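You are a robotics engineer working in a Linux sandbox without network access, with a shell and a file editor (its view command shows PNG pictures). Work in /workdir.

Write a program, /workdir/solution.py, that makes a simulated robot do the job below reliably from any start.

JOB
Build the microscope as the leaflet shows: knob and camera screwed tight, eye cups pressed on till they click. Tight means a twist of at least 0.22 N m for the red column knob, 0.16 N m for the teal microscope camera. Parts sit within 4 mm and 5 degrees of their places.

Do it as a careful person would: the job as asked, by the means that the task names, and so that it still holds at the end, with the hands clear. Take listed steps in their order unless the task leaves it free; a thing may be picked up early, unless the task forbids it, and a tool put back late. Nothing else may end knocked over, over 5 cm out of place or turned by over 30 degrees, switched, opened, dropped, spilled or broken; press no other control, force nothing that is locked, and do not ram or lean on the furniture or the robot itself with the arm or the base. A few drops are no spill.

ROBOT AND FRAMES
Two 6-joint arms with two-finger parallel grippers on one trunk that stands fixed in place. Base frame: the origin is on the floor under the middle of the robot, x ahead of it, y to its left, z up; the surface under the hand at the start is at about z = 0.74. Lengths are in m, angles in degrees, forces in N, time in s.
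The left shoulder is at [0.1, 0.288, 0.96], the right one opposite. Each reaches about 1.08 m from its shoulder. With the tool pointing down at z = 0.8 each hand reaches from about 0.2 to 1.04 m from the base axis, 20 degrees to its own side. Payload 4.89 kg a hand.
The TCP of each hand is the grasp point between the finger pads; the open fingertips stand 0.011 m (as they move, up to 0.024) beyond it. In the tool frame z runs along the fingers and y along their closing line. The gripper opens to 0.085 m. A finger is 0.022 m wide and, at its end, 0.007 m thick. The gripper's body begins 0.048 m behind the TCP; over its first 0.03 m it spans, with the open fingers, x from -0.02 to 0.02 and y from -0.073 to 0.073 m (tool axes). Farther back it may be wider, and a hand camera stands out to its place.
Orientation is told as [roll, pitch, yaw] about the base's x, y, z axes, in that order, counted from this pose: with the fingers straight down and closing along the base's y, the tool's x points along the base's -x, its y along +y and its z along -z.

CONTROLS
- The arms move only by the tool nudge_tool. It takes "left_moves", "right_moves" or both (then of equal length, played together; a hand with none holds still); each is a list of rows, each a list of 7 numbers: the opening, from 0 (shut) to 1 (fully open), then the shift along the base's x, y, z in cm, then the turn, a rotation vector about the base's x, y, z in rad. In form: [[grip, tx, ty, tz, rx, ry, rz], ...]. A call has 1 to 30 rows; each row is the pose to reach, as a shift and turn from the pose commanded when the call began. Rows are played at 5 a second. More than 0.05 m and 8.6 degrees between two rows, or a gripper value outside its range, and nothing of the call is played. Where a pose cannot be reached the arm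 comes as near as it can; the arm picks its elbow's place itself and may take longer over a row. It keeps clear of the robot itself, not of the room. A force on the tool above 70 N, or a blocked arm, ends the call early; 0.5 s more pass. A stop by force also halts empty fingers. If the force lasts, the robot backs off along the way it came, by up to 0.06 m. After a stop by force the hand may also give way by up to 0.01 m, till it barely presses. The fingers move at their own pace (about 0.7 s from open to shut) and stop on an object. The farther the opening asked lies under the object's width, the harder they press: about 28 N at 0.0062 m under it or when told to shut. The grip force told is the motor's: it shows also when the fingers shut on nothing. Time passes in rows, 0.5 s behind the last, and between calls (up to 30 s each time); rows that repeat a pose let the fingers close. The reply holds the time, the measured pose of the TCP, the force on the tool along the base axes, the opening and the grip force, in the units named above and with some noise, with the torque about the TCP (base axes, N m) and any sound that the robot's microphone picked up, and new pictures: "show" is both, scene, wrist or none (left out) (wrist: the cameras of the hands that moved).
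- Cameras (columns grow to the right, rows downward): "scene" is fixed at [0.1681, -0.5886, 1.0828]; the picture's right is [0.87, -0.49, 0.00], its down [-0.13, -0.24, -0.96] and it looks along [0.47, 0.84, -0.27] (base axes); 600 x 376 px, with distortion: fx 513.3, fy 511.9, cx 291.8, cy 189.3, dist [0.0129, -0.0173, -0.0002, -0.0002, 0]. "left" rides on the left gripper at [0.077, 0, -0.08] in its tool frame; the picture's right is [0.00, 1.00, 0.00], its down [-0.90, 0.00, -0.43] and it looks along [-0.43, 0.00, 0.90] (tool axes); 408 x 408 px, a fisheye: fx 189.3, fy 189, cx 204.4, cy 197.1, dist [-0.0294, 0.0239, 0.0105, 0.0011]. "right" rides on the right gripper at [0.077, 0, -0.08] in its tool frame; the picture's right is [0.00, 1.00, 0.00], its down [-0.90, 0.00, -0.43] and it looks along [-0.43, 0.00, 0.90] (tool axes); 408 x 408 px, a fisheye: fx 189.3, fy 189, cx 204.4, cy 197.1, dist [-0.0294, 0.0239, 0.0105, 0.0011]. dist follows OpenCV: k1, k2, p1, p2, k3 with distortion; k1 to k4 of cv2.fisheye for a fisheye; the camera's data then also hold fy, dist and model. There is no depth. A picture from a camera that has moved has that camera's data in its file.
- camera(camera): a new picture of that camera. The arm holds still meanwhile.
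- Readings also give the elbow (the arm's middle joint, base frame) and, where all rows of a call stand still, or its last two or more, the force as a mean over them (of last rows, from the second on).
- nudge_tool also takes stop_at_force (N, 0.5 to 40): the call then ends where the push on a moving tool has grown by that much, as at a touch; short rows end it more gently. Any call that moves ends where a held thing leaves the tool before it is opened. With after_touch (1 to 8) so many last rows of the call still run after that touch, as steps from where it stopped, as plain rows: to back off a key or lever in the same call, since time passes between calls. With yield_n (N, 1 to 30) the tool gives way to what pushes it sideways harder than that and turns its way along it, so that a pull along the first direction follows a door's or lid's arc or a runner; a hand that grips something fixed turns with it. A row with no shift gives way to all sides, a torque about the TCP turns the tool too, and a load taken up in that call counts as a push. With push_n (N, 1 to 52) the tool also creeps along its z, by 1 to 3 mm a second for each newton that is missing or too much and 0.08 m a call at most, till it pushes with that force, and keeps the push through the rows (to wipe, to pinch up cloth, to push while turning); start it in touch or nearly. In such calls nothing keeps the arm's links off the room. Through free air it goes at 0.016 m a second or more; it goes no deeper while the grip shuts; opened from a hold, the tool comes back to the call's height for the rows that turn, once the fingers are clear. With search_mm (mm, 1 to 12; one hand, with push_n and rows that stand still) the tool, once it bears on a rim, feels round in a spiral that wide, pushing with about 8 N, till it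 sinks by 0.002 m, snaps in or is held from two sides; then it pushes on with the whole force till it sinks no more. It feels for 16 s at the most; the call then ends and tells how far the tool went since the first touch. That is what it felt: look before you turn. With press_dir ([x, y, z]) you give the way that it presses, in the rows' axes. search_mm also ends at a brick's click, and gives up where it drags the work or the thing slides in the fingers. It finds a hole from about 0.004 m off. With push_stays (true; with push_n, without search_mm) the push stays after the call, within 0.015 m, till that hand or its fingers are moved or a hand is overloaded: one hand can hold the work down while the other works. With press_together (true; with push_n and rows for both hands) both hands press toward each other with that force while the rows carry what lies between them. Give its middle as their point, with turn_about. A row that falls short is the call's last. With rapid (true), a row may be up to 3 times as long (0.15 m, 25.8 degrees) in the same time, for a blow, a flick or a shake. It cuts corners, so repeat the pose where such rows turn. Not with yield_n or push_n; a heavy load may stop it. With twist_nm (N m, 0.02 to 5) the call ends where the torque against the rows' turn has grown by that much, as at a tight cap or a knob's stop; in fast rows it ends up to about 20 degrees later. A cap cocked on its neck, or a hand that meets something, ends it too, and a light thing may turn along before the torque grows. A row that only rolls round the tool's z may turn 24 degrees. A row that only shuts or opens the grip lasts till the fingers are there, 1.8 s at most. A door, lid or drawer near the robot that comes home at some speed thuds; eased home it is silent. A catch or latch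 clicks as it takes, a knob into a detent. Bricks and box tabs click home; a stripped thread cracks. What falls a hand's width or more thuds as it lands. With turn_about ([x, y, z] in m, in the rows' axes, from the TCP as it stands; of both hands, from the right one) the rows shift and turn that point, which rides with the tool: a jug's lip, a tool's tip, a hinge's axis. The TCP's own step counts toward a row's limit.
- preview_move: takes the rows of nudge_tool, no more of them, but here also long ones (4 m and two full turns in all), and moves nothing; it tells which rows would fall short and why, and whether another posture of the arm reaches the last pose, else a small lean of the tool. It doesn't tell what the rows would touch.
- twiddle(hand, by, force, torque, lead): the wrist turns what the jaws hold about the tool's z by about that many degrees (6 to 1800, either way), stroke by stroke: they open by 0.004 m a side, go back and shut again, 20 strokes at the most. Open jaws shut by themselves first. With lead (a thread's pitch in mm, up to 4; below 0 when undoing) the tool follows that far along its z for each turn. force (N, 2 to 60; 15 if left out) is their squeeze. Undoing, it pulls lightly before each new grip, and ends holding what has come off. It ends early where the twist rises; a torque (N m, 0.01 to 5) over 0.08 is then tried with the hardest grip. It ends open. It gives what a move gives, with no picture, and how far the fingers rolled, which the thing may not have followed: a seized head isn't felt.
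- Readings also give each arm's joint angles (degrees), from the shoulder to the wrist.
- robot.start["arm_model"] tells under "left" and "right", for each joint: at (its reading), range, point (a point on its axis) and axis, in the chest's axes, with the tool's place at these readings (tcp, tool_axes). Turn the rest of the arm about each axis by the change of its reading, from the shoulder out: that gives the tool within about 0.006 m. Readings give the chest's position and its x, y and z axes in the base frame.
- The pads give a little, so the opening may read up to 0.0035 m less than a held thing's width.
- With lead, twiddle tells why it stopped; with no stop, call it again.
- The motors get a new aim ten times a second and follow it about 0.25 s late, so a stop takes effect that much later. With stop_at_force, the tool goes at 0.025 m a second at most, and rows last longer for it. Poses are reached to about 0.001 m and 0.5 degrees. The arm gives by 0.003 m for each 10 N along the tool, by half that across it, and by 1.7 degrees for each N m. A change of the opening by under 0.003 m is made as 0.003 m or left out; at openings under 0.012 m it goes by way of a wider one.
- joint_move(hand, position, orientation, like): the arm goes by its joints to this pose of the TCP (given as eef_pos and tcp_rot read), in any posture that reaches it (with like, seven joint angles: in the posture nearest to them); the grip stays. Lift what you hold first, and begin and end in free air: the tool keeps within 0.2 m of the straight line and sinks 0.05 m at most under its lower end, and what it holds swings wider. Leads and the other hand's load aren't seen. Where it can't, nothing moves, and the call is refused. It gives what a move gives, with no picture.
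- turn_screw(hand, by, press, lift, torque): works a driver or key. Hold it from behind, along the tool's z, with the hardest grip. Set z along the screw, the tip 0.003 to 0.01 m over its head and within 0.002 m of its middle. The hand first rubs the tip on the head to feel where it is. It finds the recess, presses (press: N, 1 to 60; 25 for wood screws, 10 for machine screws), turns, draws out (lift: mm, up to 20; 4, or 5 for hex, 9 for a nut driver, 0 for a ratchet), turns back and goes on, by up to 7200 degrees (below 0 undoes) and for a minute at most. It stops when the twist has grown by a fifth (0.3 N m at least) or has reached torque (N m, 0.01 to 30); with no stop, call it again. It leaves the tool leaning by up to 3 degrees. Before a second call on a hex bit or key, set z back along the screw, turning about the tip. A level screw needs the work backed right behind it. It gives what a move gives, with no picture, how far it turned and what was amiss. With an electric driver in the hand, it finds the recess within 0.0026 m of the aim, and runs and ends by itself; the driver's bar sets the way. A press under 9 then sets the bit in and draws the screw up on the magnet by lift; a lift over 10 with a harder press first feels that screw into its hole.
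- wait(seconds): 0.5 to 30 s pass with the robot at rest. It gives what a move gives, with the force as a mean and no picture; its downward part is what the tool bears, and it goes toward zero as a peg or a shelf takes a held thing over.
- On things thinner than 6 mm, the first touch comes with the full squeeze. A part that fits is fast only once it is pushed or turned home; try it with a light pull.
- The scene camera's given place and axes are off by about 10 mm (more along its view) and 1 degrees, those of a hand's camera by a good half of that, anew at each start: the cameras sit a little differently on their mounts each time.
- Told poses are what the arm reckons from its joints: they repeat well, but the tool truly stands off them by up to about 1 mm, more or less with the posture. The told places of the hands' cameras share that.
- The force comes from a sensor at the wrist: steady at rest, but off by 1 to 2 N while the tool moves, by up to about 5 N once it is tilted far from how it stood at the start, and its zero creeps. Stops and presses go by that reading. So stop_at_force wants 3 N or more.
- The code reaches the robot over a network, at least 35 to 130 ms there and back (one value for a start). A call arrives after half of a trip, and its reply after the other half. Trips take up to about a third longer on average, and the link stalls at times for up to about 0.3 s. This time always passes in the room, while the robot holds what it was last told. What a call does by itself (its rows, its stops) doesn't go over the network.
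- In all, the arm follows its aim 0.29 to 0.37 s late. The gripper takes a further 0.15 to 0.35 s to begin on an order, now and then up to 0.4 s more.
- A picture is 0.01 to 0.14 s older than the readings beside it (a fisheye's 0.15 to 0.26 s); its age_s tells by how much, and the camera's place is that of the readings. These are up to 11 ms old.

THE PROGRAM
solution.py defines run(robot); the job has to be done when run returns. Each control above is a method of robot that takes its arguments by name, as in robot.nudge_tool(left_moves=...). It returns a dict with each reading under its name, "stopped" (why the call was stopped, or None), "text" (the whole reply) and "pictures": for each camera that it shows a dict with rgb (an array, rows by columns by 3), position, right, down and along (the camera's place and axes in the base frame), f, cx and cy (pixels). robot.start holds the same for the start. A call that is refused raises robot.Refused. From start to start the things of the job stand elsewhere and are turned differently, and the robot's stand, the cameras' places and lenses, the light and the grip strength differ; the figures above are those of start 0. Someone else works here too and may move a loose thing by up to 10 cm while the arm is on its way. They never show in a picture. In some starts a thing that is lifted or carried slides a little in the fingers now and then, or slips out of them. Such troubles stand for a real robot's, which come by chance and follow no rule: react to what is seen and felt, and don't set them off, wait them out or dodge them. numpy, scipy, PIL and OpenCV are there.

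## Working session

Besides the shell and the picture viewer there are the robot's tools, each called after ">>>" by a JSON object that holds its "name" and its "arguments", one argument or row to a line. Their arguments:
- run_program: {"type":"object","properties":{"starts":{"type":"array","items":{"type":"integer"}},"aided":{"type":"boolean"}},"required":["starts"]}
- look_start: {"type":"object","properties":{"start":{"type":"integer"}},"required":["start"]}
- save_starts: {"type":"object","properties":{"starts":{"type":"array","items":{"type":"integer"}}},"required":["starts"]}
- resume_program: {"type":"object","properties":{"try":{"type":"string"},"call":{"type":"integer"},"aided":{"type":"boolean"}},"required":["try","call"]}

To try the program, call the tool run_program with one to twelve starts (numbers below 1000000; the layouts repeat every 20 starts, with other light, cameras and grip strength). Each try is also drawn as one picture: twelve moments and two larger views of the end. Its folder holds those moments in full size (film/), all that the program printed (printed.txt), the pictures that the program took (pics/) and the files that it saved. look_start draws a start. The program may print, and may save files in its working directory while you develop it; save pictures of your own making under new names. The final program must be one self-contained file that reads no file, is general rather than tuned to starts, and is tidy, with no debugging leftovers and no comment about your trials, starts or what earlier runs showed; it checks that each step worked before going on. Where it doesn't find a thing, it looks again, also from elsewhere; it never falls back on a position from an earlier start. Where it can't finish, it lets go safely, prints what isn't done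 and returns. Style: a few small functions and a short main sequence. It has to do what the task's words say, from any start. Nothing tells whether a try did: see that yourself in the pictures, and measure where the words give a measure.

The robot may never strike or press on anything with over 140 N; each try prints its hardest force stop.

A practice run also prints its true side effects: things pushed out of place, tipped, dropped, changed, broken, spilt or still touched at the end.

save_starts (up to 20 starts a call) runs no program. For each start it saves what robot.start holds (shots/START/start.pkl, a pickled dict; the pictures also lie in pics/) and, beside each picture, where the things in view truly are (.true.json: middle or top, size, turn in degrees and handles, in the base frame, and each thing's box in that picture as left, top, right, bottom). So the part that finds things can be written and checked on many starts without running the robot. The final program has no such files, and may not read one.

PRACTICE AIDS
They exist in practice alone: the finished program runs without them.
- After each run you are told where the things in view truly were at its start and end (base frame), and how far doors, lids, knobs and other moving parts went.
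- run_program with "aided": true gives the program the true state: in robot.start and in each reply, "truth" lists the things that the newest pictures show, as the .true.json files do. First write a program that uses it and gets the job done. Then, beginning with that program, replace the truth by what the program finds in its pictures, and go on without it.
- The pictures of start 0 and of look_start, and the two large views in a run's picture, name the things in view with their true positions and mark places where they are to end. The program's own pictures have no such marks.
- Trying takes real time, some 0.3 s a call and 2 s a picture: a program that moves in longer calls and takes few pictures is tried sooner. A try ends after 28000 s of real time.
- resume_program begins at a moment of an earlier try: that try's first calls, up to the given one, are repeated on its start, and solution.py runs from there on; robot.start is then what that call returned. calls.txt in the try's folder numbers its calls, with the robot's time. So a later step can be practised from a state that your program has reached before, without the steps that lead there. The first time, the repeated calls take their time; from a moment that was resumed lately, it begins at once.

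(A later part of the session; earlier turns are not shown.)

```bash
cd /workdir && cat src/m5_plan.py src/m4_world.py
```

```text
# ---------------------------------------------------------------- choosing grasps

TILTS = (0, 10, -10, 20, -20, 30, -30, 40, -40, 50, -50)
BACK, ROUGH, LIFT = 85, 10, shift(z=40)

# Where the pads go (x, y and their lowest z), the turns of the closing line from the part's y, the width, a handicap,
# the hand's tilts, and how much wider it opens. A rough grip only serves to move a part on the bench.
Grip = namedtuple("Grip", "x y low yaws width cost tilts ajar", defaults=(0, TILTS, 12))
GRIPS = {
    "heat pad": [Grip(x, 0, 1.5, [0], 50, abs(x) / 20) for x in (0, -20, 20)],
    "board holder": [Grip(0, 0, 2, [0], 50), Grip(0, 0, 4, [90], 39.3, 4, ajar=6)],
    "jaw": [Grip(0, 0, 14, [90], 16), Grip(0, 0, 14.5, [0], 40, 0.5), Grip(0, 0, 2, [0], 40, ROUGH, ())],
    "long spacer": [Grip(0, 0, 20, [0], 36)],
    "short spacer": [Grip(0, 0, 5, [0], 36)],
    "ring light": [Grip(0, y, 1.5, [90, 270], 28.2, abs(y - 18) / 10) for y in (10, 18, 26)]
    + [Grip(0, 63, 8, [90, 270], 40, 3), Grip(0, 63, 11.5, [0, 180], 40, 4)],
    "focus arm": [Grip(0, 56, 26, [90, 270], 44), Grip(0, 26, 22, [90, 270], 72.6, 1),
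                  Grip(0, 45, 24, [0, 180], 73.8, 4)],
    "knob": [Grip(0, 0, 3, [0], 33.6)],
    "zoom body": [Grip(0, 0, 50, [0], 56), Grip(0, 0, 44, [90], 69.5, 1)],
    "head": [Grip(0, 22, 7, [90, 270], 56), Grip(0, 23.3, 32, range(0, 360, 30), 30, 3),
             Grip(0, 7.2, 4, [0, 180], 64, ROUGH, ())],
    "eyepiece": [Grip(0, 0, 23, [0], 30)],
    "eye cup": [Grip(0, 0, 4, [0], 33.8)],
    "adapter": [Grip(0, 0, 23, [0], 30.3)],
    "camera": [Grip(0, 0, 23, [0], 37.8)],
}
Grasp = namedtuple("Grasp", "cost tool tilt width ajar")
Hold = namedtuple("Hold", "cost arm grasp pose")
Plan = namedtuple("Plan", "cost arm grasp part source target ferry")
NO_PLAN = Plan(np.inf, *[None] * 6)


def cheapest(*options):
    return min(options, key=lambda option: option[0])


@functools.cache
def grasps(name, fallen):
    """The tool's poses in a part's frame. A fallen part may be taken from any side."""
    found = []
    for grip in GRIPS[name]:
        tip, ajar = tip_length(grip.width), min(85, grip.width + grip.ajar)
        for tilt, yaw in itertools.product(grip.tilts, grip.yaws):
            height = grip.low + 11 * abs(np.sin(np.radians(tilt))) + 6 * np.cos(np.radians(tilt))
            tool = shift(grip.x, grip.y, height) @ turn("z", yaw) @ turn("y", tilt) @ DOWN @ shift(z=6 - tip)
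            found.append(Grasp(grip.cost + abs(tilt) / 10, tool, tilt, grip.width, ajar))
        for tilt, yaw, depth in itertools.product(range(-165, 181, 15) if fallen else (), grip.yaws, (7, 0)):
            tool = shift(grip.x, grip.y, grip.low + 6) @ turn("z", yaw) @ turn("y", tilt) @ DOWN @ shift(z=depth - tip)
            found.append(Grasp(ROUGH + grip.cost % ROUGH + 2 * (depth == 0), tool, tilt, grip.width, ajar))
    if fallen and len(SHAPES[name]) == 1:
        found += [grasp._replace(cost=ROUGH + 1, tool=turnover(name) @ grasp.tool) for grasp in found if grasp.cost < ROUGH]
    hands = [np.vstack([hand_at(grasp.tool @ shift(z=-z), grasp.ajar) for z in (0, 15, 35, 60)]
                       + [hand_at(grasp.tool, grasp.width + 7)]) for grasp in found]
    return [grasp for grasp, hand in zip(found, hands) if (distance(SHAPES[name], hand[:, :3]) - hand[:, 3]).min() > 1.5]


def strain(arm, pose, grasp, lift):
    """How awkward it is to hold a part at a pose, lift it and draw back from it; infinite if out of reach."""
    tool = pose @ grasp.tool
    lean = 180 - slant(tool)
    postures = np.array([arm.posture(each) for each in (tool, lift @ tool, tool @ shift(z=-BACK))]) if lean < 82 else []
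    if lean >= 82 or not all(map(arm.reaches, postures)):
        return np.inf
    stretch, roll = np.hypot(*postures[:, 1:3].T).max(), np.abs(postures[:, 5]).max()
    return max(0, stretch - 780) / 15 + (roll / 150) ** 2 + (grasp.cost >= ROUGH) * (lean / 40) ** 2


def tightness(world, arm, part, pose, grasp, lift):
    """How tight it is for the hand to come, grip and lift there; infinite if it would touch something."""
    tool, back = pose @ grasp.tool, pose @ grasp.tool @ shift(z=-BACK)
    if world.gap(hand_at(tool, grasp.ajar), [part], 1) < 0.8:
        return np.inf
    balls = np.vstack([arm.body(tool @ shift(z=-z), grasp.ajar) for z in (0, 15, 35, 60, BACK)]
                      + [arm.body(shift(*k * lift[:3, 3]) @ tool, grasp.width) for k in np.linspace(0, 1, 4)])
    if world.gap(balls, [part], 1) < 0.8:
        return np.inf
    balls[balls[:, 3] < 8, :3] += 8 * lift[:3, 3] / norm(lift[:3, 3])
    if world.gap(balls, [part], 3) < 2.5 or world.crowding(arm, [lift @ tool, back], world.other(arm).berth) < 35:
        return np.inf
    balls[balls[:, 3] > 45, 3] += 6
    tries = sum(other is arm and norm(difference(tool, tried)) < 15 for other, tried in world.tried)
    return (10 - world.gap(balls, [part], 10)) ** 2 / 20 + 2 * tries * (tries - 1)


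def stance(world, arm, part, pose, grasp, lift):
    """The cost and the pose of the turn of a symmetric part that suits the arm best."""
    best = np.inf, None
    for cost, twin in sorted(((strain(arm, twin, grasp, lift), twin) for twin in twins(part.name, pose)), key=lambda o: o[0]):
        if cost < best[0] - 0.1:
            best = cheapest(best, (cost + askew(twin, grasp) + tightness(world, arm, part, twin, grasp, lift), twin))
    return best


def askew(pose, grasp):
    """A handicap for fingers that would not close level on a fallen part."""
    return (slant(pose) > 45) * 20 * (pose @ grasp.tool)[2, 1] ** 2


def holds(world, part, pose, lift):
    """The ways for either arm to hold a part at a pose, best first."""
    found = []
    for arm, grasp in itertools.product(world.arms, grasps(part.name, slant(pose) > 45)):
        cost, twin = stance(world, arm, part, pose, grasp, lift)
        found.append(Hold(cost + grasp.cost + 2 * (arm is not world.builder), arm, grasp, twin))
    return sorted((hold for hold in found if hold.cost < np.inf), key=lambda hold: hold.cost)


def best_at(world, part, options, pose, limit=np.inf):
    """The best of some holds that serves at a pose on the bench too: the cost of both, the hold and that pose."""
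    best = limit, None, None
    for hold in options:
        if hold.cost < best[0]:
            cost, twin = stance(world, hold.arm, part, pose, hold.grasp, LIFT)
            best = cheapest(best, (hold.cost + cost, hold, twin))
    return best


def free_spots(world, part, rest):
    """Poses on the bench with room round them for the part to lie that way, the roomiest first."""
    spots = []
    for x, y in itertools.product(range(70, 400, 30), range(-780, -100, 30)):
        for yaw in range(0, period_of(part.name, rest), 45):
            pose = world.bench @ shift(x, y) @ turn("z", yaw) @ rest
            points = apply(pose, part.points[::3])
            gap = world.gap(at_height(points, 0), [part, world.room[0]], 60)
            if gap > 18 and apply(inv(world.bench), points)[:, 0].min() > 25:
                spots.append((norm(pose[:3, 3] - part.pose[:3, 3]) / 100 - min(gap, 30) - gap / 15, pose))
    return [pose for _, pose in sorted(spots, key=lambda spot: spot[0])]


def plan_ferry(world, part, pickings, fittings, best):
    """A way to stand a part up on a spot from where it can be fitted, if that is better than the best plan so far."""
    for count, spot in enumerate(free_spots(world, part, SAME) if pickings else ()):
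        if best.cost < pickings[0].cost + fittings[0].cost + 2 + count / 25:
            break
        onward = best_at(world, part, fittings, spot, best.cost - pickings[0].cost - 2)[0] + 2
        cost, picking, target = best_at(world, part, pickings, spot, best.cost - onward) if onward < np.inf else [None] * 3
        if picking:
            best = Plan(cost + onward, picking.arm, picking.grasp, part, picking.pose, target, True)
    return best


def plan_turnover(world, part, pickings):
    """A way to lay a fallen part on its side, such that it can be stood up from there."""
    sides = [rest for rest in rests(part.name) if abs(rest[2, 2]) < 0.5]
    spots = [free_spots(world, part, rest)[:60] for rest in sides]
    for spot in itertools.chain(*zip(*spots)):
        cost, picking, target = best_at(world, part, pickings, spot)
        raisings = holds(world, part, spot, LIFT) if picking else []
        if any(best_at(world, part, raisings, shift(*spot[:2, 3], TABLE) @ turn("z", yaw))[1] for yaw in (0, 90, 180, 270)):
            return Plan(cost + 100, picking.arm, picking.grasp, part, picking.pose, target, True)
    return NO_PLAN


def plan_more_room(world, part, pickings):
    """A way to move a fallen part, as it lies, to where it can be taken in more ways."""
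    lying, most, best = shift(*-part.pose[:3, 3]) @ part.pose, len(pickings), NO_PLAN
    for spot in free_spots(world, part, shift(z=-apply(lying, part.points)[:, 2].min()) @ lying)[:200:10]:
        cost, picking, target = best_at(world, part, pickings, spot)
        if picking and (ways := len(holds(world, part, spot, LIFT))) > most:
            most, best = ways, Plan(cost + 200, picking.arm, picking.grasp, part, picking.pose, target, True)
    return best


def make_plan(world, part, seat, lift, upright):
    """The best way to bring a part to its seat, or else to a spot from where that can be done."""
    fittings = [hold for hold in holds(world, part, seat, shift(*lift * seat[:3, 2]))
                if hold.grasp.cost < ROUGH and not (upright and hold.grasp.tilt)]
    cost, fitting, source = best_at(world, part, fittings, part.pose)
    best = Plan(cost, fitting.arm, fitting.grasp, part, source, fitting.pose, False) if fitting else NO_PLAN
    if fittings and cost > fittings[0].cost + 3:
        pickings = holds(world, part, part.pose, LIFT)
        best = plan_ferry(world, part, pickings, fittings, best)
        for planner in plan_turnover, plan_more_room:
            if pickings and not best.arm and slant(part.pose) > 45:
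                best = planner(world, part, pickings)
    return best


def plan_clearing(world, part, seat, lift, upright):
    """A way to move aside a neighbour that keeps the hand from a part."""
    middle, loose = apply(part.pose, part.points.mean(0)), set(world.things[2:]) - {part, *world.built}
    for other in sorted(loose, key=lambda other: norm(other.pose[:3, 3] - middle))[:4]:
        pose, other.pose = other.pose, SAME
        helps = make_plan(world, part, seat, lift, upright).arm
        other.pose = pose
        pickings = holds(world, other, pose, LIFT) if helps else []
        for spot in free_spots(world, other, SAME) if pickings else ():
            cost, picking, target = best_at(world, other, pickings, spot) if norm(spot[:3, 3] - middle) > 200 else [None] * 3
            if picking:
                return Plan(cost, picking.arm, picking.grasp, other, picking.pose, target, True)
    return NO_PLAN


def burden(world, arm, part, pose, grasp):
    cost = strain(arm, pose, grasp, LIFT)
    return cost + tightness(world, arm, part, pose, grasp, LIFT) if cost < np.inf else cost


def hooks(world, part):
    """The ways for either arm to set a corner of its shut fingertips into a pin hole of a flat part, best first."""
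    found, plate = [], part.shape[0]
    holes = [shift(x, y, plate.top) for x, y, radius, *_ in plate.holes if radius < 4]
    for arm, hole, yaw, tilt, a, b in itertools.product(world.arms, holes, range(0, 360, 6), (40, 45, 50), (1, -1), (1, -1)):
        corner = turn("z", np.degrees(np.arctan2(-b, a))) @ shift(11 * a, 7 * b, -tip_length(0))
        grasp = Grasp(0, hole @ turn("z", yaw) @ turn("y", tilt) @ DOWN @ corner, tilt, 0, 0)
        found.append(Hold(burden(world, arm, part, part.pose, grasp), arm, grasp, part.pose))
    return sorted((hold for hold in found if hold.cost < np.inf), key=lambda hold: hold.cost)


def plan_hooking(world, part, *_):
    """A way to draw a flat part that no hand can grip nearer."""
    points, ways = apply(part.pose, part.points), []
    for length, angle in itertools.product((50, 75, 100), range(120, 250, 15)):
        way = length * turn("z", angle)[:3, 0]
        if min(world.gap(at_height(points + k * way, 0), [part, world.room[0]]) for k in (0.3, 0.6, 1)) > 12:
            ways.append(way)
    for way, hook in itertools.product(sorted(ways, key=lambda way: way[0]), hooks(world, part)[:30]):
        poses = [shift(*k * way - [0, 0, 3]) @ part.pose for k in np.linspace(1, 0, 6)]
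        if all(burden(world, hook.arm, part, pose, hook.grasp) < hook.cost + 3 for pose in poses):
            return Plan(hook.cost, hook.arm, hook.grasp, part, part.pose, shift(*way) @ part.pose, True)
    return NO_PLAN


# ---------------------------------------------------------------- the room, and ways through it

def box(low, high):
    low, high = np.array(low, float), np.array(high, float)
    return [Prism(rect(*(high - low)[:2], 0, *(high + low)[:2] / 2), low[2], high[2], "")]


class World:
    """The arms, the room and the things that have been found."""

    def __init__(self, robot):
        self.robot, self.arms = robot, [Arm(robot, "left"), Arm(robot, "right")]
        self.views = [View(arm, robot.start["pictures"][arm.name]) for arm in self.arms]
        self.things, self.built, self.confirmed, self.tried = [], [], set(), []
        self.place_room(30)

    def place_room(self, doubt):
        """The bench stands in a corner; the side wall in front of it carries a cabinet."""
        self.bench = find_bench(self.views)
        walls = (box((-1500, -doubt, -900), (900, 300, 1500)) + box((700 - doubt, -1800, -900), (900, 0, 1500))
                 + box((-900, -175 - doubt, 290), (-335, 0, 630)))
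        self.room = [Thing("bench", self.bench, box((0, -1500, -60), (700, 0, 0))), Thing("walls", self.bench, walls),
                     Thing("stand", SAME, box((-60, -530, 700), (165, 530, 800)))]
        for arm in self.arms:
            folded = [arm.pose_of([azimuth * arm.side, 270, 440, 0, 0, 0]) for azimuth in range(30, -70, -10)]
            arm.berth = max(folded, key=lambda pose: min(25, *self.clearance(arm, [pose])))

    def other(self, arm):
        return self.arms[arm is self.arms[0]]

    def named(self, name):
        return [thing for thing in self.things if thing.name == name]

    def gap(self, balls, ignore=(), least=30.0):
        """The least distance between some balls and the things round them, up to a limit."""
        middle = balls[:, :3].mean(0)
        span = (norm(balls[:, :3] - middle, axis=1) + balls[:, 3]).max()
        for thing in self.room + self.things:
            if thing in ignore or norm(middle - thing.pose[:3, 3]) > span + thing.radius + least:
                continue
            near = balls[norm(balls[:, :3] - thing.pose[:3, 3], axis=1) < thing.radius + balls[:, 3] + least]
            if len(near):
                least = min(least, (distance(thing.shape, apply(inv(thing.pose), near[:, :3])) - near[:, 3]).min())
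        return least

    def clearance(self, arm, poses):
        """How close the arm's links, and its hand with the load, come to anything at these poses."""
        bodies = [arm.body(pose, max(arm.width, arm.opening)) for pose in poses]
        if arm.load:
            bodies += [at_height(apply(pose @ arm.hold, arm.load.points[::2]), 1) for pose in poses]
        bodies = np.vstack(bodies)
        return np.array([self.gap(bodies[which], [arm.load]) for which in (bodies[:, 3] > 45, bodies[:, 3] <= 45)])

    def crowding(self, arm, poses, their_pose):
        """The least distance from the other arm at these poses."""
        mine, theirs = np.vstack([arm.body(pose, 85) for pose in poses]), self.other(arm).body(their_pose, 85)
        theirs, mine = theirs[theirs[:, 3] > 10], mine[mine[:, 3] > 10]
        return (norm(mine[:, None, :3] - theirs[:, :3], axis=2) - mine[:, None, 3] - theirs[:, 3]).min()

    def route(self, arm, goal):
        """Poses that lead clear of everything to the goal, or None."""
        ends = arm.posture(arm.pose), arm.posture(goal)
        margins, best = self.clearance(arm, [arm.pose, goal]) - 1, (0, None)
        for vias in detours(arm, ends) if arm.reaches(ends[1]) else ():
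            poses = arm.sweep([ends[0], *vias, ends[1]])
            gaps = self.clearance(arm, poses)
            spare = (gaps - margins.clip(None, 4)).min()
            roomy = (gaps > margins.clip(None, [20, 15])).all()
            if (roomy or spare > best[0]) and self.crowding(arm, poses[::-2], self.other(arm).pose) > 30:
                best = spare + 1, poses
                if roomy:
                    break
        return best[1]

    def go(self, arm, goal):
        poses = self.route(arm, goal)
        if not poses:
            self.park(self.other(arm))
            poses = self.route(arm, goal)
        if not poses:
            raise Trouble(f"the {arm.name} arm has no free way")
        stopped = arm.play(poses + [goal] * 2)
        if stopped or norm(difference(arm.pose, goal)) > 8:
            raise Trouble(f"the {arm.name} arm did not get there ({stopped})")

    def park(self, arm):
        """Fold an arm up, as far to its own side as the room allows."""
        if norm(difference(arm.pose, arm.berth)) > 10:
            arm.play(self.route(arm, arm.berth))

    def inspect(self, view):
        """Mark the loose things that a picture does not show where they were."""
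        for thing in set(self.things[2:]) - {*self.built, *self.confirmed, view.arm.load}:
            if norm(thing.pose[:3, 3] - view.pose[:3, 3]) < 420 and in_sight(view, thing, self.things) > 0.5:
                trial = Thing(thing.name, thing.pose)
                share = locate(trial, [view], set(self.things) - {thing}, (2, 2, 0, 0, 0, 3), (3, 1.5)).share
                if share < 0.27 and not thing.missing: log("MISSING", thing.name, share); snap(self, view, "missing")  #D
                thing.missing |= share < 0.27


def raised(arm, posture, z, reach):
    """The posture with the tool at least that high and the arm stretched no farther than that."""
    height = min(posture[2] + max(0, z - arm.pose_of(posture)[2, 3]), 620)
    return np.r_[posture[0], min(posture[1], reach, np.sqrt(795 ** 2 - height ** 2)), height, posture[3:]]


def detours(arm, ends):
    """Postures to pass through between two others: above the two at first, then anywhere round about."""
    for reach, z in itertools.product((800, 550, 380), (900, 970, 1040, 1110, 1180)):
        yield [raised(arm, end, z, reach) for end in ends]
    yield []
    rng = np.random.default_rng(0)
    for z in np.linspace(880, 1150, 50):
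        vias = [raised(arm, end + rng.uniform(0, 0.5) * (other - end) + rng.normal(0, [8, 70, 0, 0, 0, 0]), z, 800)
                for end, other in (ends, ends[::-1])]
        if all(map(arm.reaches, vias)):
            yield vias


# ---------------------------------------------------------------- looking round

LEANS = [(0, -22, 0), (65, 8, -12), (140, 0, 15), (35, 20, 0), (-50, -8, 18), (-120, 10, -15)]
CLOSE_LEANS = [(0, -10, 0), (90, 0, 10), (160, 0, 0), (-90, 0, -10)]
SEARCH_ORDER = ["base", "heat pad", "focus arm", "ring light", "zoom body", "head", "board holder", "knob", "camera",
                "jaw", "jaw", "long spacer", "eyepiece", "eyepiece", "short spacer", "adapter", "eye cup", "eye cup"]


def glance(world, arm, spot, lean):
    """A picture from about that spot, with the hand leant by (roll, pitch, swing); None if there is no way."""
    azimuth = arm.posture(shift(*spot) @ DOWN)[0]
    attitude = turn("z", azimuth) @ turn("y", lean[1]) @ turn("x", lean[2]) @ turn("z", lean[0]) @ DOWN
    middle = apply(world.bench, np.array([100, -520, 0]))
    pulls = [(middle - spot) * [1, 1, 0], (arm.shoulder - spot) * [1, 1, 0]]
    shifts = [a * pulls[0] + b * pulls[1] for a in np.linspace(0, 1, 11) for b in np.linspace(0, 0.4, 11)]
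    for goal in (shift(*(spot + pull)) @ attitude for pull in sorted(shifts, key=norm)):
        if arm.reaches(arm.posture(goal)) and world.clearance(arm, [goal]).min() > 18:
            with contextlib.suppress(Trouble):
                world.go(arm, goal)
                return arm.look()
            break
    return None


def tour(world):
    """Pictures of the whole bench, taken with both hands."""
    spots, views = apply(world.bench, np.c_[[130, 340] * 6, np.linspace(-150, -850, 12), [260] * 12]), []
    for arm, share in zip(world.arms[::-1], (spots[6:], spots[5::-1])):
        world.park(world.other(arm))
        views += filter(None, (glance(world, arm, spot, lean) for spot, lean in zip(share, LEANS)))
    return views


def circle(world, place, radius):
    """Pictures from all round a place."""
    arm = min(world.arms, key=lambda arm: norm(arm.shoulder - place) - 150 * (arm is world.builder))
    world.park(world.other(arm))
    spots = place + radius * np.array([[0, 1, 0], [-1, 0, 0], [0, -1, 0], [1, 0, 0]])
    return list(filter(None, (glance(world, arm, spot, lean) for spot, lean in zip(spots, CLOSE_LEANS))))


def above(thing):
    return apply(thing.pose, thing.points.mean(0)) * [1, 1, 0] + [0, 0, TABLE + 230]


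def search(world, thing, views, place, half):
    """The best match for a thing round a place, however it lies or leans, as a share of the usual; and the thing there."""
    built = world.built if thing in world.built else []
    others = [other for other in world.things if other not in (thing, *built) and not other.missing]
    near = [other for other in others[2:] if norm((other.pose[:3, 3] - place)[:2]) < half + other.radius]
    finds, tops = [], sorted(itertools.chain(*map(tops_of, near)), key=lambda floor: floor.pose[2, 3])
    for floor in [mat_of(world.bench), *tops]:
        chart = Chart(views, floor, place, half + thing.radius)
        finds += [chart.find(thing.name, others, rest) for rest in ([SAME] if built else rests(thing.name))]
        finds.sort(key=lambda find: -find.merit)
        if built or finds[0].merit > 0.7 * thing.usual:
            break
    else:
        finds += [jiggle(thing.name, find, views, others) for find in finds[:2]]
    merit, _, pose = max(finds, key=lambda find: find.merit)
    log("again", thing.name, thing.usual, np.array([f.merit for f in finds[:2] + finds[2:][-2:]]), pose[:3, 3], slant(pose), difference(thing.pose, pose)); [snap(world, v, "again") for v in views[-4:]]  #D
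    return merit / thing.usual / (0.6 if built else 1), Thing(thing.name, pose)


def find_again(world, thing):
    """Look for a thing round its last place, farther round, and then all over the bench."""
    place, views, results = above(thing), [], []
    for radius, least in (0, 0.66), (120, 0.58), (250, 0.5), (900, 0.4):
        views += circle(world, place, radius) if radius < 900 else tour(world)
        match, found = search(world, thing, views, place, 130 + radius)
        if 0.4 < match < 0.9 and norm(above(found) - place) + radius > 70:
            views += circle(world, above(found), 0)
            match, found = search(world, thing, views, place, 130 + radius)
        results.append((match, found))
        match, found = max(results, key=lambda result: result[0])
        if match > least:
            move = found.pose @ inv(thing.pose)
            for each in world.built if thing in world.built else [thing]:
                each.pose = move @ each.pose
            for view in views:
                turn_by_hole(view, thing)
                world.inspect(view)
            return True
    return False


def survey(world):
    """Look the bench over with both hands, calibrate their cameras and find all the things."""
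    unknown = box((0, -1500, 0), (700, 0, 205)) + box((470, -1500, 0), (700, 0, 320))
    world.room.append(Thing("unknown", world.bench, unknown))
    world.views += tour(world)
    for arm in world.arms:
        calibrate(arm, [view for view in world.views if view.arm is arm])
    world.place_room(0)
    chart = Chart(world.views, mat_of(world.bench), world.bench[:3, 3], 1100)
    for name in ("leaflet", "power supply"):
        world.things.append(Thing(name, next(chart.guesses(front_probes(name)))[1]))
    for name in SEARCH_ORDER:
        merit, _, pose = chart.find(name, world.things)
        log("found", name, merit, pose)  #D
        thing = Thing(name, pose)
        thing.missing, thing.usual = merit < 0.24, max(merit, thing.usual)
        world.things.append(thing)
    world.built = world.named("base")
    world.builder = min(world.arms, key=lambda arm: norm(arm.shoulder - world.built[0].pose[:3, 3]))
    world.views += circle(world, apply(world.built[0].pose, np.array([0, -20, 250])), 0)
    match = adjust(world.builder, world.views, world.things[2:], world.things[2:])
    log("adjust", match.share, world.builder.mount)  #D
    adjust(world.other(world.builder), world.views, [], world.things[2:])
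```

```bash
cd /workdir && cat src/m1_geo.py src/m1b_parts.py src/m2_view.py src/m3_arm.py
```

```text
"""Build the microscope of the leaflet. Lengths are in mm, angles in degrees, poses are 4 x 4 matrices."""
import contextlib
import functools
import itertools
from collections import namedtuple

import cv2
import numpy as np
from numpy.linalg import inv, norm
from scipy.optimize import least_squares
from scipy.spatial import ConvexHull
from scipy.spatial.transform import Rotation

TABLE = 740.0
SAME = np.eye(4)
DOWN = np.diag([-1.0, 1, -1, 1])


class Trouble(Exception):
    """Something did not work out, but may at another attempt."""


class Defeat(Exception):
    """The job cannot be finished."""


# ---------------------------------------------------------------- poses and solids

def shift(x=0, y=0, z=0):
    pose = np.eye(4)
    pose[:3, 3] = x, y, z
    return pose


def turn(axis, degrees):
    i, j = {"x": (1, 2), "y": (2, 0), "z": (0, 1)}[axis]
    pose = np.eye(4)
    pose[i, i] = pose[j, j] = np.cos(np.radians(degrees))
    pose[j, i] = np.sin(np.radians(degrees))
    pose[i, j] = -pose[j, i]
    return pose


def motion(six):
    """The pose of a shift and a rotation vector."""
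    pose = shift(*six[:3])
    pose[:3, :3] = Rotation.from_rotvec(six[3:], degrees=True).as_matrix()
    return pose


def difference(start, end):
    """The shift and the rotation vector from one pose to another, in the base's axes."""
    rotation = Rotation.from_matrix(end[:3, :3] @ start[:3, :3].T)
    return np.r_[end[:3, 3] - start[:3, 3], rotation.as_rotvec(degrees=True)]


def slant(pose):
    """The angle between a pose's z and the vertical."""
    return np.degrees(np.arccos(np.clip(pose[2, 2], -1, 1)))


def apply(pose, points):
    return points @ pose[:3, :3].T + pose[:3, 3]


def rect(width, depth, radius=0.0, x=0.0, y=0.0):
    return x, y, width / 2, depth / 2, radius


def disc(diameter, x=0.0, y=0.0):
    return rect(diameter, diameter, diameter / 2, x, y)


Prism = namedtuple("Prism", "outline bottom top colour holes at bevel", defaults=((), SAME, 0.0))


def outline_distance(outline, points):
    x, y, a, b, r = outline
    u, v = np.abs(points[..., 0] - x) - a + r, np.abs(points[..., 1] - y) - b + r
    return np.hypot(np.maximum(u, 0), np.maximum(v, 0)) + np.minimum(np.maximum(u, v), 0) - r


def distance(shape, points):
    """The signed distance of points from a list of prisms."""
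    nearest = np.inf
    for prism in shape:
        local = apply(inv(prism.at), points)
        side = outline_distance(prism.outline, local)
        for hole in prism.holes:
            side = np.maximum(side, -outline_distance(hole, local))
        end = np.maximum(prism.bottom - local[..., 2], local[..., 2] - prism.top)
        outside = np.hypot(np.maximum(side, 0), np.maximum(end, 0))
        nearest = np.minimum(nearest, outside + np.minimum(np.maximum(side, end), 0))
    return nearest


def rim(outline, step):
    """Points round an outline, and their outward normals."""
    x, y, a, b, r = outline
    points, normals = [], []
    for normal in np.array([[1.0, 0], [0, 1], [-1, 0], [0, -1]]):
        tangent = np.array([-normal[1], normal[0]])
        half = abs(tangent @ [a, b]) - r
        along = spread(-half, half, step)
        points.append(normal * [a, b] + np.outer(along, tangent))
        normals.append(np.tile(normal, (len(along), 1)))
        arc = spread(0, r * np.pi / 2, step) / max(r, 1e-9)
        normals.append(np.outer(np.cos(arc), normal) + np.outer(np.sin(arc), tangent))
        points.append((normal + tangent) * [a - r, b - r] + r * normals[-1])
    return np.vstack(points) + [x, y], np.vstack(normals)


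def spread(low, high, step):
    count = int((high - low) / step + 0.5)
    return low + (np.arange(count) + 0.5) / max(count, 1) * (high - low)


def at_height(points, z):
    return np.c_[points, np.full(len(points), z)]


# ---------------------------------------------------------------- the parts, each with z = 0 at its foot

def pair(make):
    return [make(1), make(-1)]


def side_knobs(diameter, y, z, inner, outer):
    return pair(lambda s: Prism(disc(diameter), inner, outer, "black", at=shift(0, y, z) @ turn("y", 90 * s), bevel=0.5))


def tube_mouth(side):
    return shift(31 * side, -28.6, 52.7) @ turn("x", 30)


SHAPES = {
    "base": [Prism(rect(170.2, 220.2, 14.7), 0, 18, "grey", bevel=1), Prism(rect(49.5, 49.5, 2, 0, 75), 18, 48, "grey"),
             Prism(rect(24.6, 24.6, 0.5, 0, 75), 48, 187.6, "metal"), Prism(disc(5.7, 0, 75), 187.6, 200, "metal"),
             *pair(lambda s: Prism(disc(5.4, 50 * s, -35), 18, 35, "metal"))],
    "heat pad": [Prism(rect(119.7, 49.9, 3.5), 0, 8, "white", pair(lambda s: disc(6.2, 50 * s)))],
    "board holder": [Prism(rect(119.4, 49.7, 3), 0, 11.8, "blue",
                           pair(lambda s: disc(6.4, 50 * s)) + pair(lambda s: rect(16.7, 40.8, 0, 28 * s)))],
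    "jaw": [Prism(rect(15.5, 39.7), 0, 19, "beige"), Prism(rect(9.9, 39.7), 19, 24.8, "beige")],
    "long spacer": [Prism(rect(35.8, 35.8, 3), 0, 40, "black", [rect(25.7, 25.7)])],
    "short spacer": [Prism(rect(35.8, 35.8, 3), 0, 22, "black", [rect(25.7, 25.7)])],
    "ring light": [Prism(rect(39.6, 39.6, 3, 0, 63), 0, 27.8, "black", [rect(25.4, 25.4, 0, 0, 63)]),
                   Prism(disc(72, 0, -47), 0, 11.3, "black", [disc(46.2, 0, -47)]),
                   Prism(disc(70, 0, -47), -0.2, 0, "white", [disc(48, 0, -47)]),
                   Prism(rect(28.2, 64, 0, 0, 17), 0, 9, "black"), Prism(disc(8, 0, 14.7), 9, 9.1, "red")],
    "focus arm": [Prism(rect(55.8, 164, 4), 0, 18, "white", [rect(44.7, 48.7, 0, 0, -50), rect(25.5, 25.5, 0, 0, 60)]),
                  Prism(rect(44, 73.8, 4, 0, 45), 18, 50, "white", [rect(25.5, 25.5, 0, 0, 60)]),
                  *side_knobs(28.6, 26, 34, 22, 36.3)],
    "knob": [Prism(disc(33.5), 0, 16.5, "red", bevel=0.5)],
    "zoom body": [Prism(rect(52, 56, 3), 33, 74.3, "white", bevel=0.7), Prism(rect(35.8, 39.7), 74.3, 84, "metal"),
                  Prism(rect(43.6, 47.6), 14.3, 33, "black"), Prism(disc(36.3), 0, 14.3, "black"),
                  *side_knobs(24.6, 0, 54.3, 26, 34.6), *pair(lambda s: Prism(disc(14, 9 * s), 84, 84.1, "glass"))],
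    "head": [Prism(rect(55.7, 63.9, 3, 0, 7.2), 0, 28.5, "white"),
             Prism(disc(29.6, 0, 23.3), 28.5, 52, "black", [disc(25, 0, 23.3)]),
             *pair(lambda s: Prism(disc(29.6), -23.7, 0, "black", [disc(25)], tube_mouth(s))),
             *pair(lambda s: Prism(disc(34), -36, -23.7, "white", (), tube_mouth(s)))],
    "eyepiece": [Prism(disc(22.4), 0, 20, "metal"), Prism(disc(29.7), 20, 39.5, "black"),
                 Prism(disc(30), 33.7, 35.9, "metal"), Prism(disc(25.8), 39.5, 48.5, "black"),
                 Prism(disc(18), 48.5, 48.6, "glass")],
    "eye cup": [Prism(disc(33.8), 0, 14.8, "black", [disc(27.4)])],
    "adapter": [Prism(disc(22.5), 0, 20.5, "metal"), Prism(disc(30.3), 20.5, 37.3, "metal"),
                Prism(disc(22.7), 37.3, 43, "metal"), Prism(disc(15.6), 43, 43.1, "glass")],
    "camera": [Prism(rect(37.5, 37.5, 2), 6, 38, "teal", bevel=0.6), Prism(disc(31), 0, 6, "black")],
    "socket": [Prism(rect(14.5, 5), 38, 38.1, "black")],
    "leaflet": [Prism(rect(421, 190), 0, 2, "white"),
                Prism(rect(421, 2), 0, 335, "white", at=shift(0, -94) @ turn("x", -28.6))],
    "power supply": [Prism(rect(106, 180, 3), 0, 138, "slate")],
}


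# ---------------------------------------------------------------- pictures

CAMERA = shift(77, 0, -80) @ turn("y", -25.45) @ turn("z", 90)


class View:
    """A picture of a hand's fisheye camera; its place follows the arm's calibration."""

    def __init__(self, arm, picture):
        self.arm, self.tool, self.width, self.lens, self.rgb = arm, arm.pose, arm.width, picture, picture["rgb"]
        self.smooth = cv2.GaussianBlur(self.rgb.astype(np.float32), (0, 0), 0.6) + 1

    @property
    def pose(self):
        return self.tool @ CAMERA @ motion(self.arm.mount)

    def bend(self, angle):
        return angle * np.polyval([*self.lens["dist"][::-1], 1], angle * angle)

    def project(self, points):
        local = apply(inv(self.pose), points)
        radius = np.hypot(local[..., 0], local[..., 1]) + 1e-9
        flat = local[..., :2] * (self.bend(np.arctan2(radius, local[..., 2])) / radius)[..., None]
        return flat * [self.lens["f"], self.lens["fy"]] + [self.lens["cx"], self.lens["cy"]]

    def rays(self, pixels):
        """Directions of pixels, in the camera's axes."""
        flat = (pixels - [self.lens["cx"], self.lens["cy"]]) / [self.lens["f"], self.lens["fy"]]
        radius, angles = norm(flat, axis=-1, keepdims=True) + 1e-9, np.linspace(0, 1.6, 2000)
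        angle = np.interp(radius, self.bend(angles), angles)
        return np.concatenate([flat / radius * np.sin(angle), np.cos(angle)], -1)

    def open_area(self):
        """The pixels that show neither the lens's rim nor the hand itself."""
        rays = self.rays(np.indices(self.rgb.shape[1::-1]).T).astype(np.float32)
        hand = hand_balls(self.width)
        centres = apply(inv(self.pose) @ self.tool, hand[:, :3])
        area = (rays[..., 2] > 0.46) & (rays[..., 1] < 0.75)
        for centre, radius in zip(centres, hand[:, 3] + 1.5):
            if norm(centre) > radius + 35:
                area &= rays @ centre.astype(np.float32) < np.sqrt(centre @ centre - radius ** 2)
        return area


def sample(image, pixels, how=cv2.INTER_LINEAR):
    return cv2.remap(image, pixels.astype(np.float32), None, how)


def calibrate(arm, views):
    """Find how the camera sits on the hand, from the features that its pictures share."""
    sift, features, matches = cv2.SIFT_create(1500, contrastThreshold=0.02, enable_precise_upscale=True), [], []
    for view in views:
        grey = cv2.cvtColor(view.rgb, cv2.COLOR_RGB2GRAY)
        points, codes = sift.detectAndCompute(grey, cv2.erode(view.open_area.astype(np.uint8), np.ones((9, 9))))
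        features.append((view, view.rays(np.array([point.pt for point in points])), codes))
    for (one, rays1, codes1), (two, rays2, codes2) in itertools.combinations(features, 2):
        best = [a for a, b in cv2.BFMatcher().knnMatch(codes1, codes2, k=2) if a.distance < 0.7 * b.distance]
        matches.append((one, rays1[[m.queryIdx for m in best]], two, rays2[[m.trainIdx for m in best]]))

    def errors(mount):
        arm.mount, gaps = mount, [mount / [8, 8, 12, 0.6, 0.6, 0.6] / 3]
        for one, rays1, two, rays2 in matches:
            a, b, line = rays1 @ one.pose[:3, :3].T, rays2 @ two.pose[:3, :3].T, two.pose[:3, 3] - one.pose[:3, 3]
            scale = np.hypot(norm(np.cross(a, line), axis=1), norm(np.cross(b, line), axis=1))
            gaps.append(one.lens["f"] * (np.cross(a, b) @ line) / scale)
        return np.concatenate(gaps)

    for scale in (3, 1, 0.4):
        arm.mount = least_squares(errors, arm.mount, loss="cauchy", f_scale=scale).x
    return errors(arm.mount)


# ---------------------------------------------------------------- the arms

LOST = "left the tool"

# Points round the lid of a wrist motor.
CAP = at_height(rim(disc(72), 19)[0], 39)


def tip_length(opening):
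    """How far the fingertips stand beyond the TCP."""
    return np.sqrt(57.5 ** 2 - (opening / 2 - 5.5) ** 2) - 33


def balls(start, end, radius, count):
    return np.append(start, radius) + np.arange(count)[:, None] / max(1, count - 1) * np.append(np.subtract(end, start), 0)


@functools.lru_cache(200)
def hand_balls(opening):
    """Balls (x, y, z, radius) that fill the gripper and its camera, in the tool frame."""
    y, tip = opening / 2, tip_length(opening)
    half = [balls((-8, y + 3.5, tip - 3.5), (8, y + 3.5, tip - 3.5), 3.5, 4),
            balls((20, 0, -95), (20, 8, -95), 15, 1), balls((0, 22, -90), (0, 22, -115), 20, 2)]
    for x in (-1, 1):
        half += [balls((5 * x, y + 7, tip - 12), (5 * x, y + 7, tip - 40), 7, 5),
                 balls((9 * x, y + 24, tip - 45), (9 * x, 58, -75), 11, 4),
                 balls((9 * x, y + 9, tip - 46), (9 * x, 14, -70), 9, 4),
                 balls((9 * x, 8, -59), (9 * x, 44, -84), 11, 3)]
    half += [balls((-44, 8, -94), (-44, 8, -108), 13, 2)]
    middle = [balls((45, 0, -102), (85, 0, -98), 20, 4), balls((0, 0, -120), (0, 0, -150), 39, 2)]
    return np.vstack(half + [np.vstack(half) * [1, -1, 1, 1]] + middle)


def hand_at(pose, opening):
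    hand = hand_balls(opening)
    return np.column_stack([apply(pose, hand[:, :3]), hand[:, 3]])


class Arm:
    """One arm with its camera. Its posture is (azimuth, reach, height, pitch, swing, roll)."""

    def __init__(self, robot, name):
        self.robot, self.name, self.reply = robot, name, robot.start
        self.side = 1 if name == "left" else -1
        self.shoulder = np.array([60.0, 420 * self.side, 960])
        self.mount, self.opening, self.snaps = np.zeros(6), 85.0, 0
        self.load = self.hold = self.grasp = self.source = self.berth = None

    def read(self, key):
        return np.array(self.reply[f"{self.name}_{key}"])

    @property
    def pose(self):
        pose = shift(*1000 * self.read("eef_pos"))
        pose[:3, :3] = Rotation.from_euler("xyz", self.read("tcp_rot"), degrees=True).as_matrix()
        return pose @ DOWN

    @property
    def width(self):
        return 1000 * self.read("gripper_width")

    def posture(self, pose):
        x, y, z = pose[:3, 3] - 242 * pose[:3, 2] - self.shoulder
        ahead = np.sqrt(max(x * x + y * y - 134 ** 2, 1))
        azimuth = np.degrees(np.arctan2(y, x) + self.side * np.arctan2(134, ahead))
        m = turn("z", -azimuth) @ pose @ DOWN
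        pitch, swing, roll = np.arctan2(m[0, 2], m[2, 2]), -np.arcsin(m[1, 2]), np.arctan2(m[1, 0], m[1, 1])
        return np.r_[azimuth, ahead - 100 * np.cos(pitch), z + 100 * np.sin(pitch), np.degrees([pitch, swing, roll])]

    def links(self, posture):
        """The poses of the shoulder, the wrist's first joint, its middle and the tool."""
        azimuth, reach, height, pitch, swing, roll = posture
        shoulder = shift(*self.shoulder) @ turn("z", azimuth)
        wrist = shoulder @ shift(reach, 0, height) @ turn("y", pitch)
        middle = wrist @ shift(100, -134 * self.side) @ turn("x", swing)
        return shoulder, wrist, middle, middle @ turn("z", roll) @ DOWN @ shift(z=242)

    def pose_of(self, posture):
        return self.links(posture)[-1]

    @staticmethod
    def reaches(posture):
        _, reach, height, pitch, swing, roll = posture
        return (190 < np.hypot(reach, height) < 808 and reach > 110 and -95 < pitch < 50
                and abs(swing) < 65 and abs(roll) < 168)

    def arm_balls(self, posture):
        shoulder, wrist, middle, _ = self.links(posture)
        span = np.hypot(*posture[1:3])
        rise = np.arctan2(posture[2], posture[1]) + np.arccos(min(1, (425 ** 2 + span ** 2 - 392 ** 2) / (850 * span)))
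        elbow, inward = 425 * np.array([np.cos(rise), 0, np.sin(rise)]), np.array([0, -self.side, 0])
        forearm_end = elbow + 1.04 * ([posture[1], 0, posture[2]] - elbow)
        return np.vstack([balls(*apply(shoulder, np.array([138 * inward, elbow + 138 * inward])), 66, 8),
                          balls(*apply(shoulder, np.array([elbow, forearm_end])), 54, 11),
                          balls(*apply(wrist, np.outer([-5, 134], inward)), 54, 6),
                          balls(*apply(middle, np.array([[-114, 0, 0], [-50, 0, 0]])), 52, 3),
                          balls(*apply(middle, np.array([[0, 0, 26], [0, 0, -60]])), 49, 4),
                          at_height(apply(wrist @ turn("x", -90 * self.side), CAP), 20)])

    def body(self, pose, opening):
        """Balls that fill the arm and its hand at a pose."""
        return np.vstack([self.arm_balls(self.posture(pose)), hand_at(pose, opening)])

    def look(self):
        return View(self, self.robot.camera(camera=self.name)["pictures"][self.name])

    def has_load(self):
        """Whether the fingers' opening and a picture both show the load in the hand."""
        if self.width < self.grasp.width - 5:
            return False
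        load = Thing(self.load.name, self.pose @ self.hold)
        log("has load", locate(Thing(load.name, load.pose), [self.look()], [], (2, 1, 3, 0, 0, 0), (4, 2.5, 1.5), self.pose))  #D
        return locate(load, [self.look()], [], (2, 1, 3, 0, 0, 0), (4, 2.5, 1.5), self.pose).share > 0.35

    def send(self, steps, **options):
        """Play shifts and turns from the present pose; tell why the arm stopped, if it did."""
        rows = [[self.opening / 85, *(step[:3] / 10), *np.radians(step[3:])] for step in steps]
        self.reply = self.robot.nudge_tool(**{f"{self.name}_moves": np.array(rows).tolist()}, **options)
        self.snaps += "snap" in self.reply["text"]
        if self.reply["stopped"] and not options: log("STOPPED", heard(self), self.width)  #D
        if "thud" in self.reply["text"] or "crack" in self.reply["text"] or "leant" in self.reply["text"]: log("HEARD", heard(self), self.posture(self.pose))  #D
        if self.load and (self.width < 2 or LOST in self.reply["text"]) and not self.has_load():
            part, self.load = self.load, None
            part.pose, part.missing = self.pose @ self.hold, True
            part.pose[2, 3] = TABLE
            raise Trouble(f"the {part.name} slipped out of the hand")
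        return self.reply["stopped"]

    def play(self, poses, **options):
        """Go through poses that lie a row apart, till something stops the arm. A light grip may seem lost, and hold."""
        while poses:
            stopped = self.send([difference(self.pose, pose) for pose in poses[:30]], **options)
            if stopped and LOST not in self.reply["text"]:
                return stopped
            ways = [norm(difference(self.pose, pose) * [1, 1, 1, 6, 6, 6]) for pose in poses[:30]]
            poses = poses[np.argmin(ways) if stopped else 30:]
        return None

    def sweep(self, postures):
        """Poses a row apart along a line through postures."""
        poses = [self.pose_of(postures[0])]
        for start, end in zip(postures, postures[1:]):
            fine = [self.pose_of(posture) for posture in np.linspace(start, end, 7)]
            steps = np.array([difference(a, b) for a, b in zip(fine, fine[1:])])
            count = int(6 * max(norm(steps[:, :3], axis=1).max() / 42, norm(steps[:, 3:], axis=1).max() / 7.5)) + 1
            poses += [self.pose_of(posture) for posture in np.linspace(start, end, count + 1)[1:]]
        return poses[1:]
```

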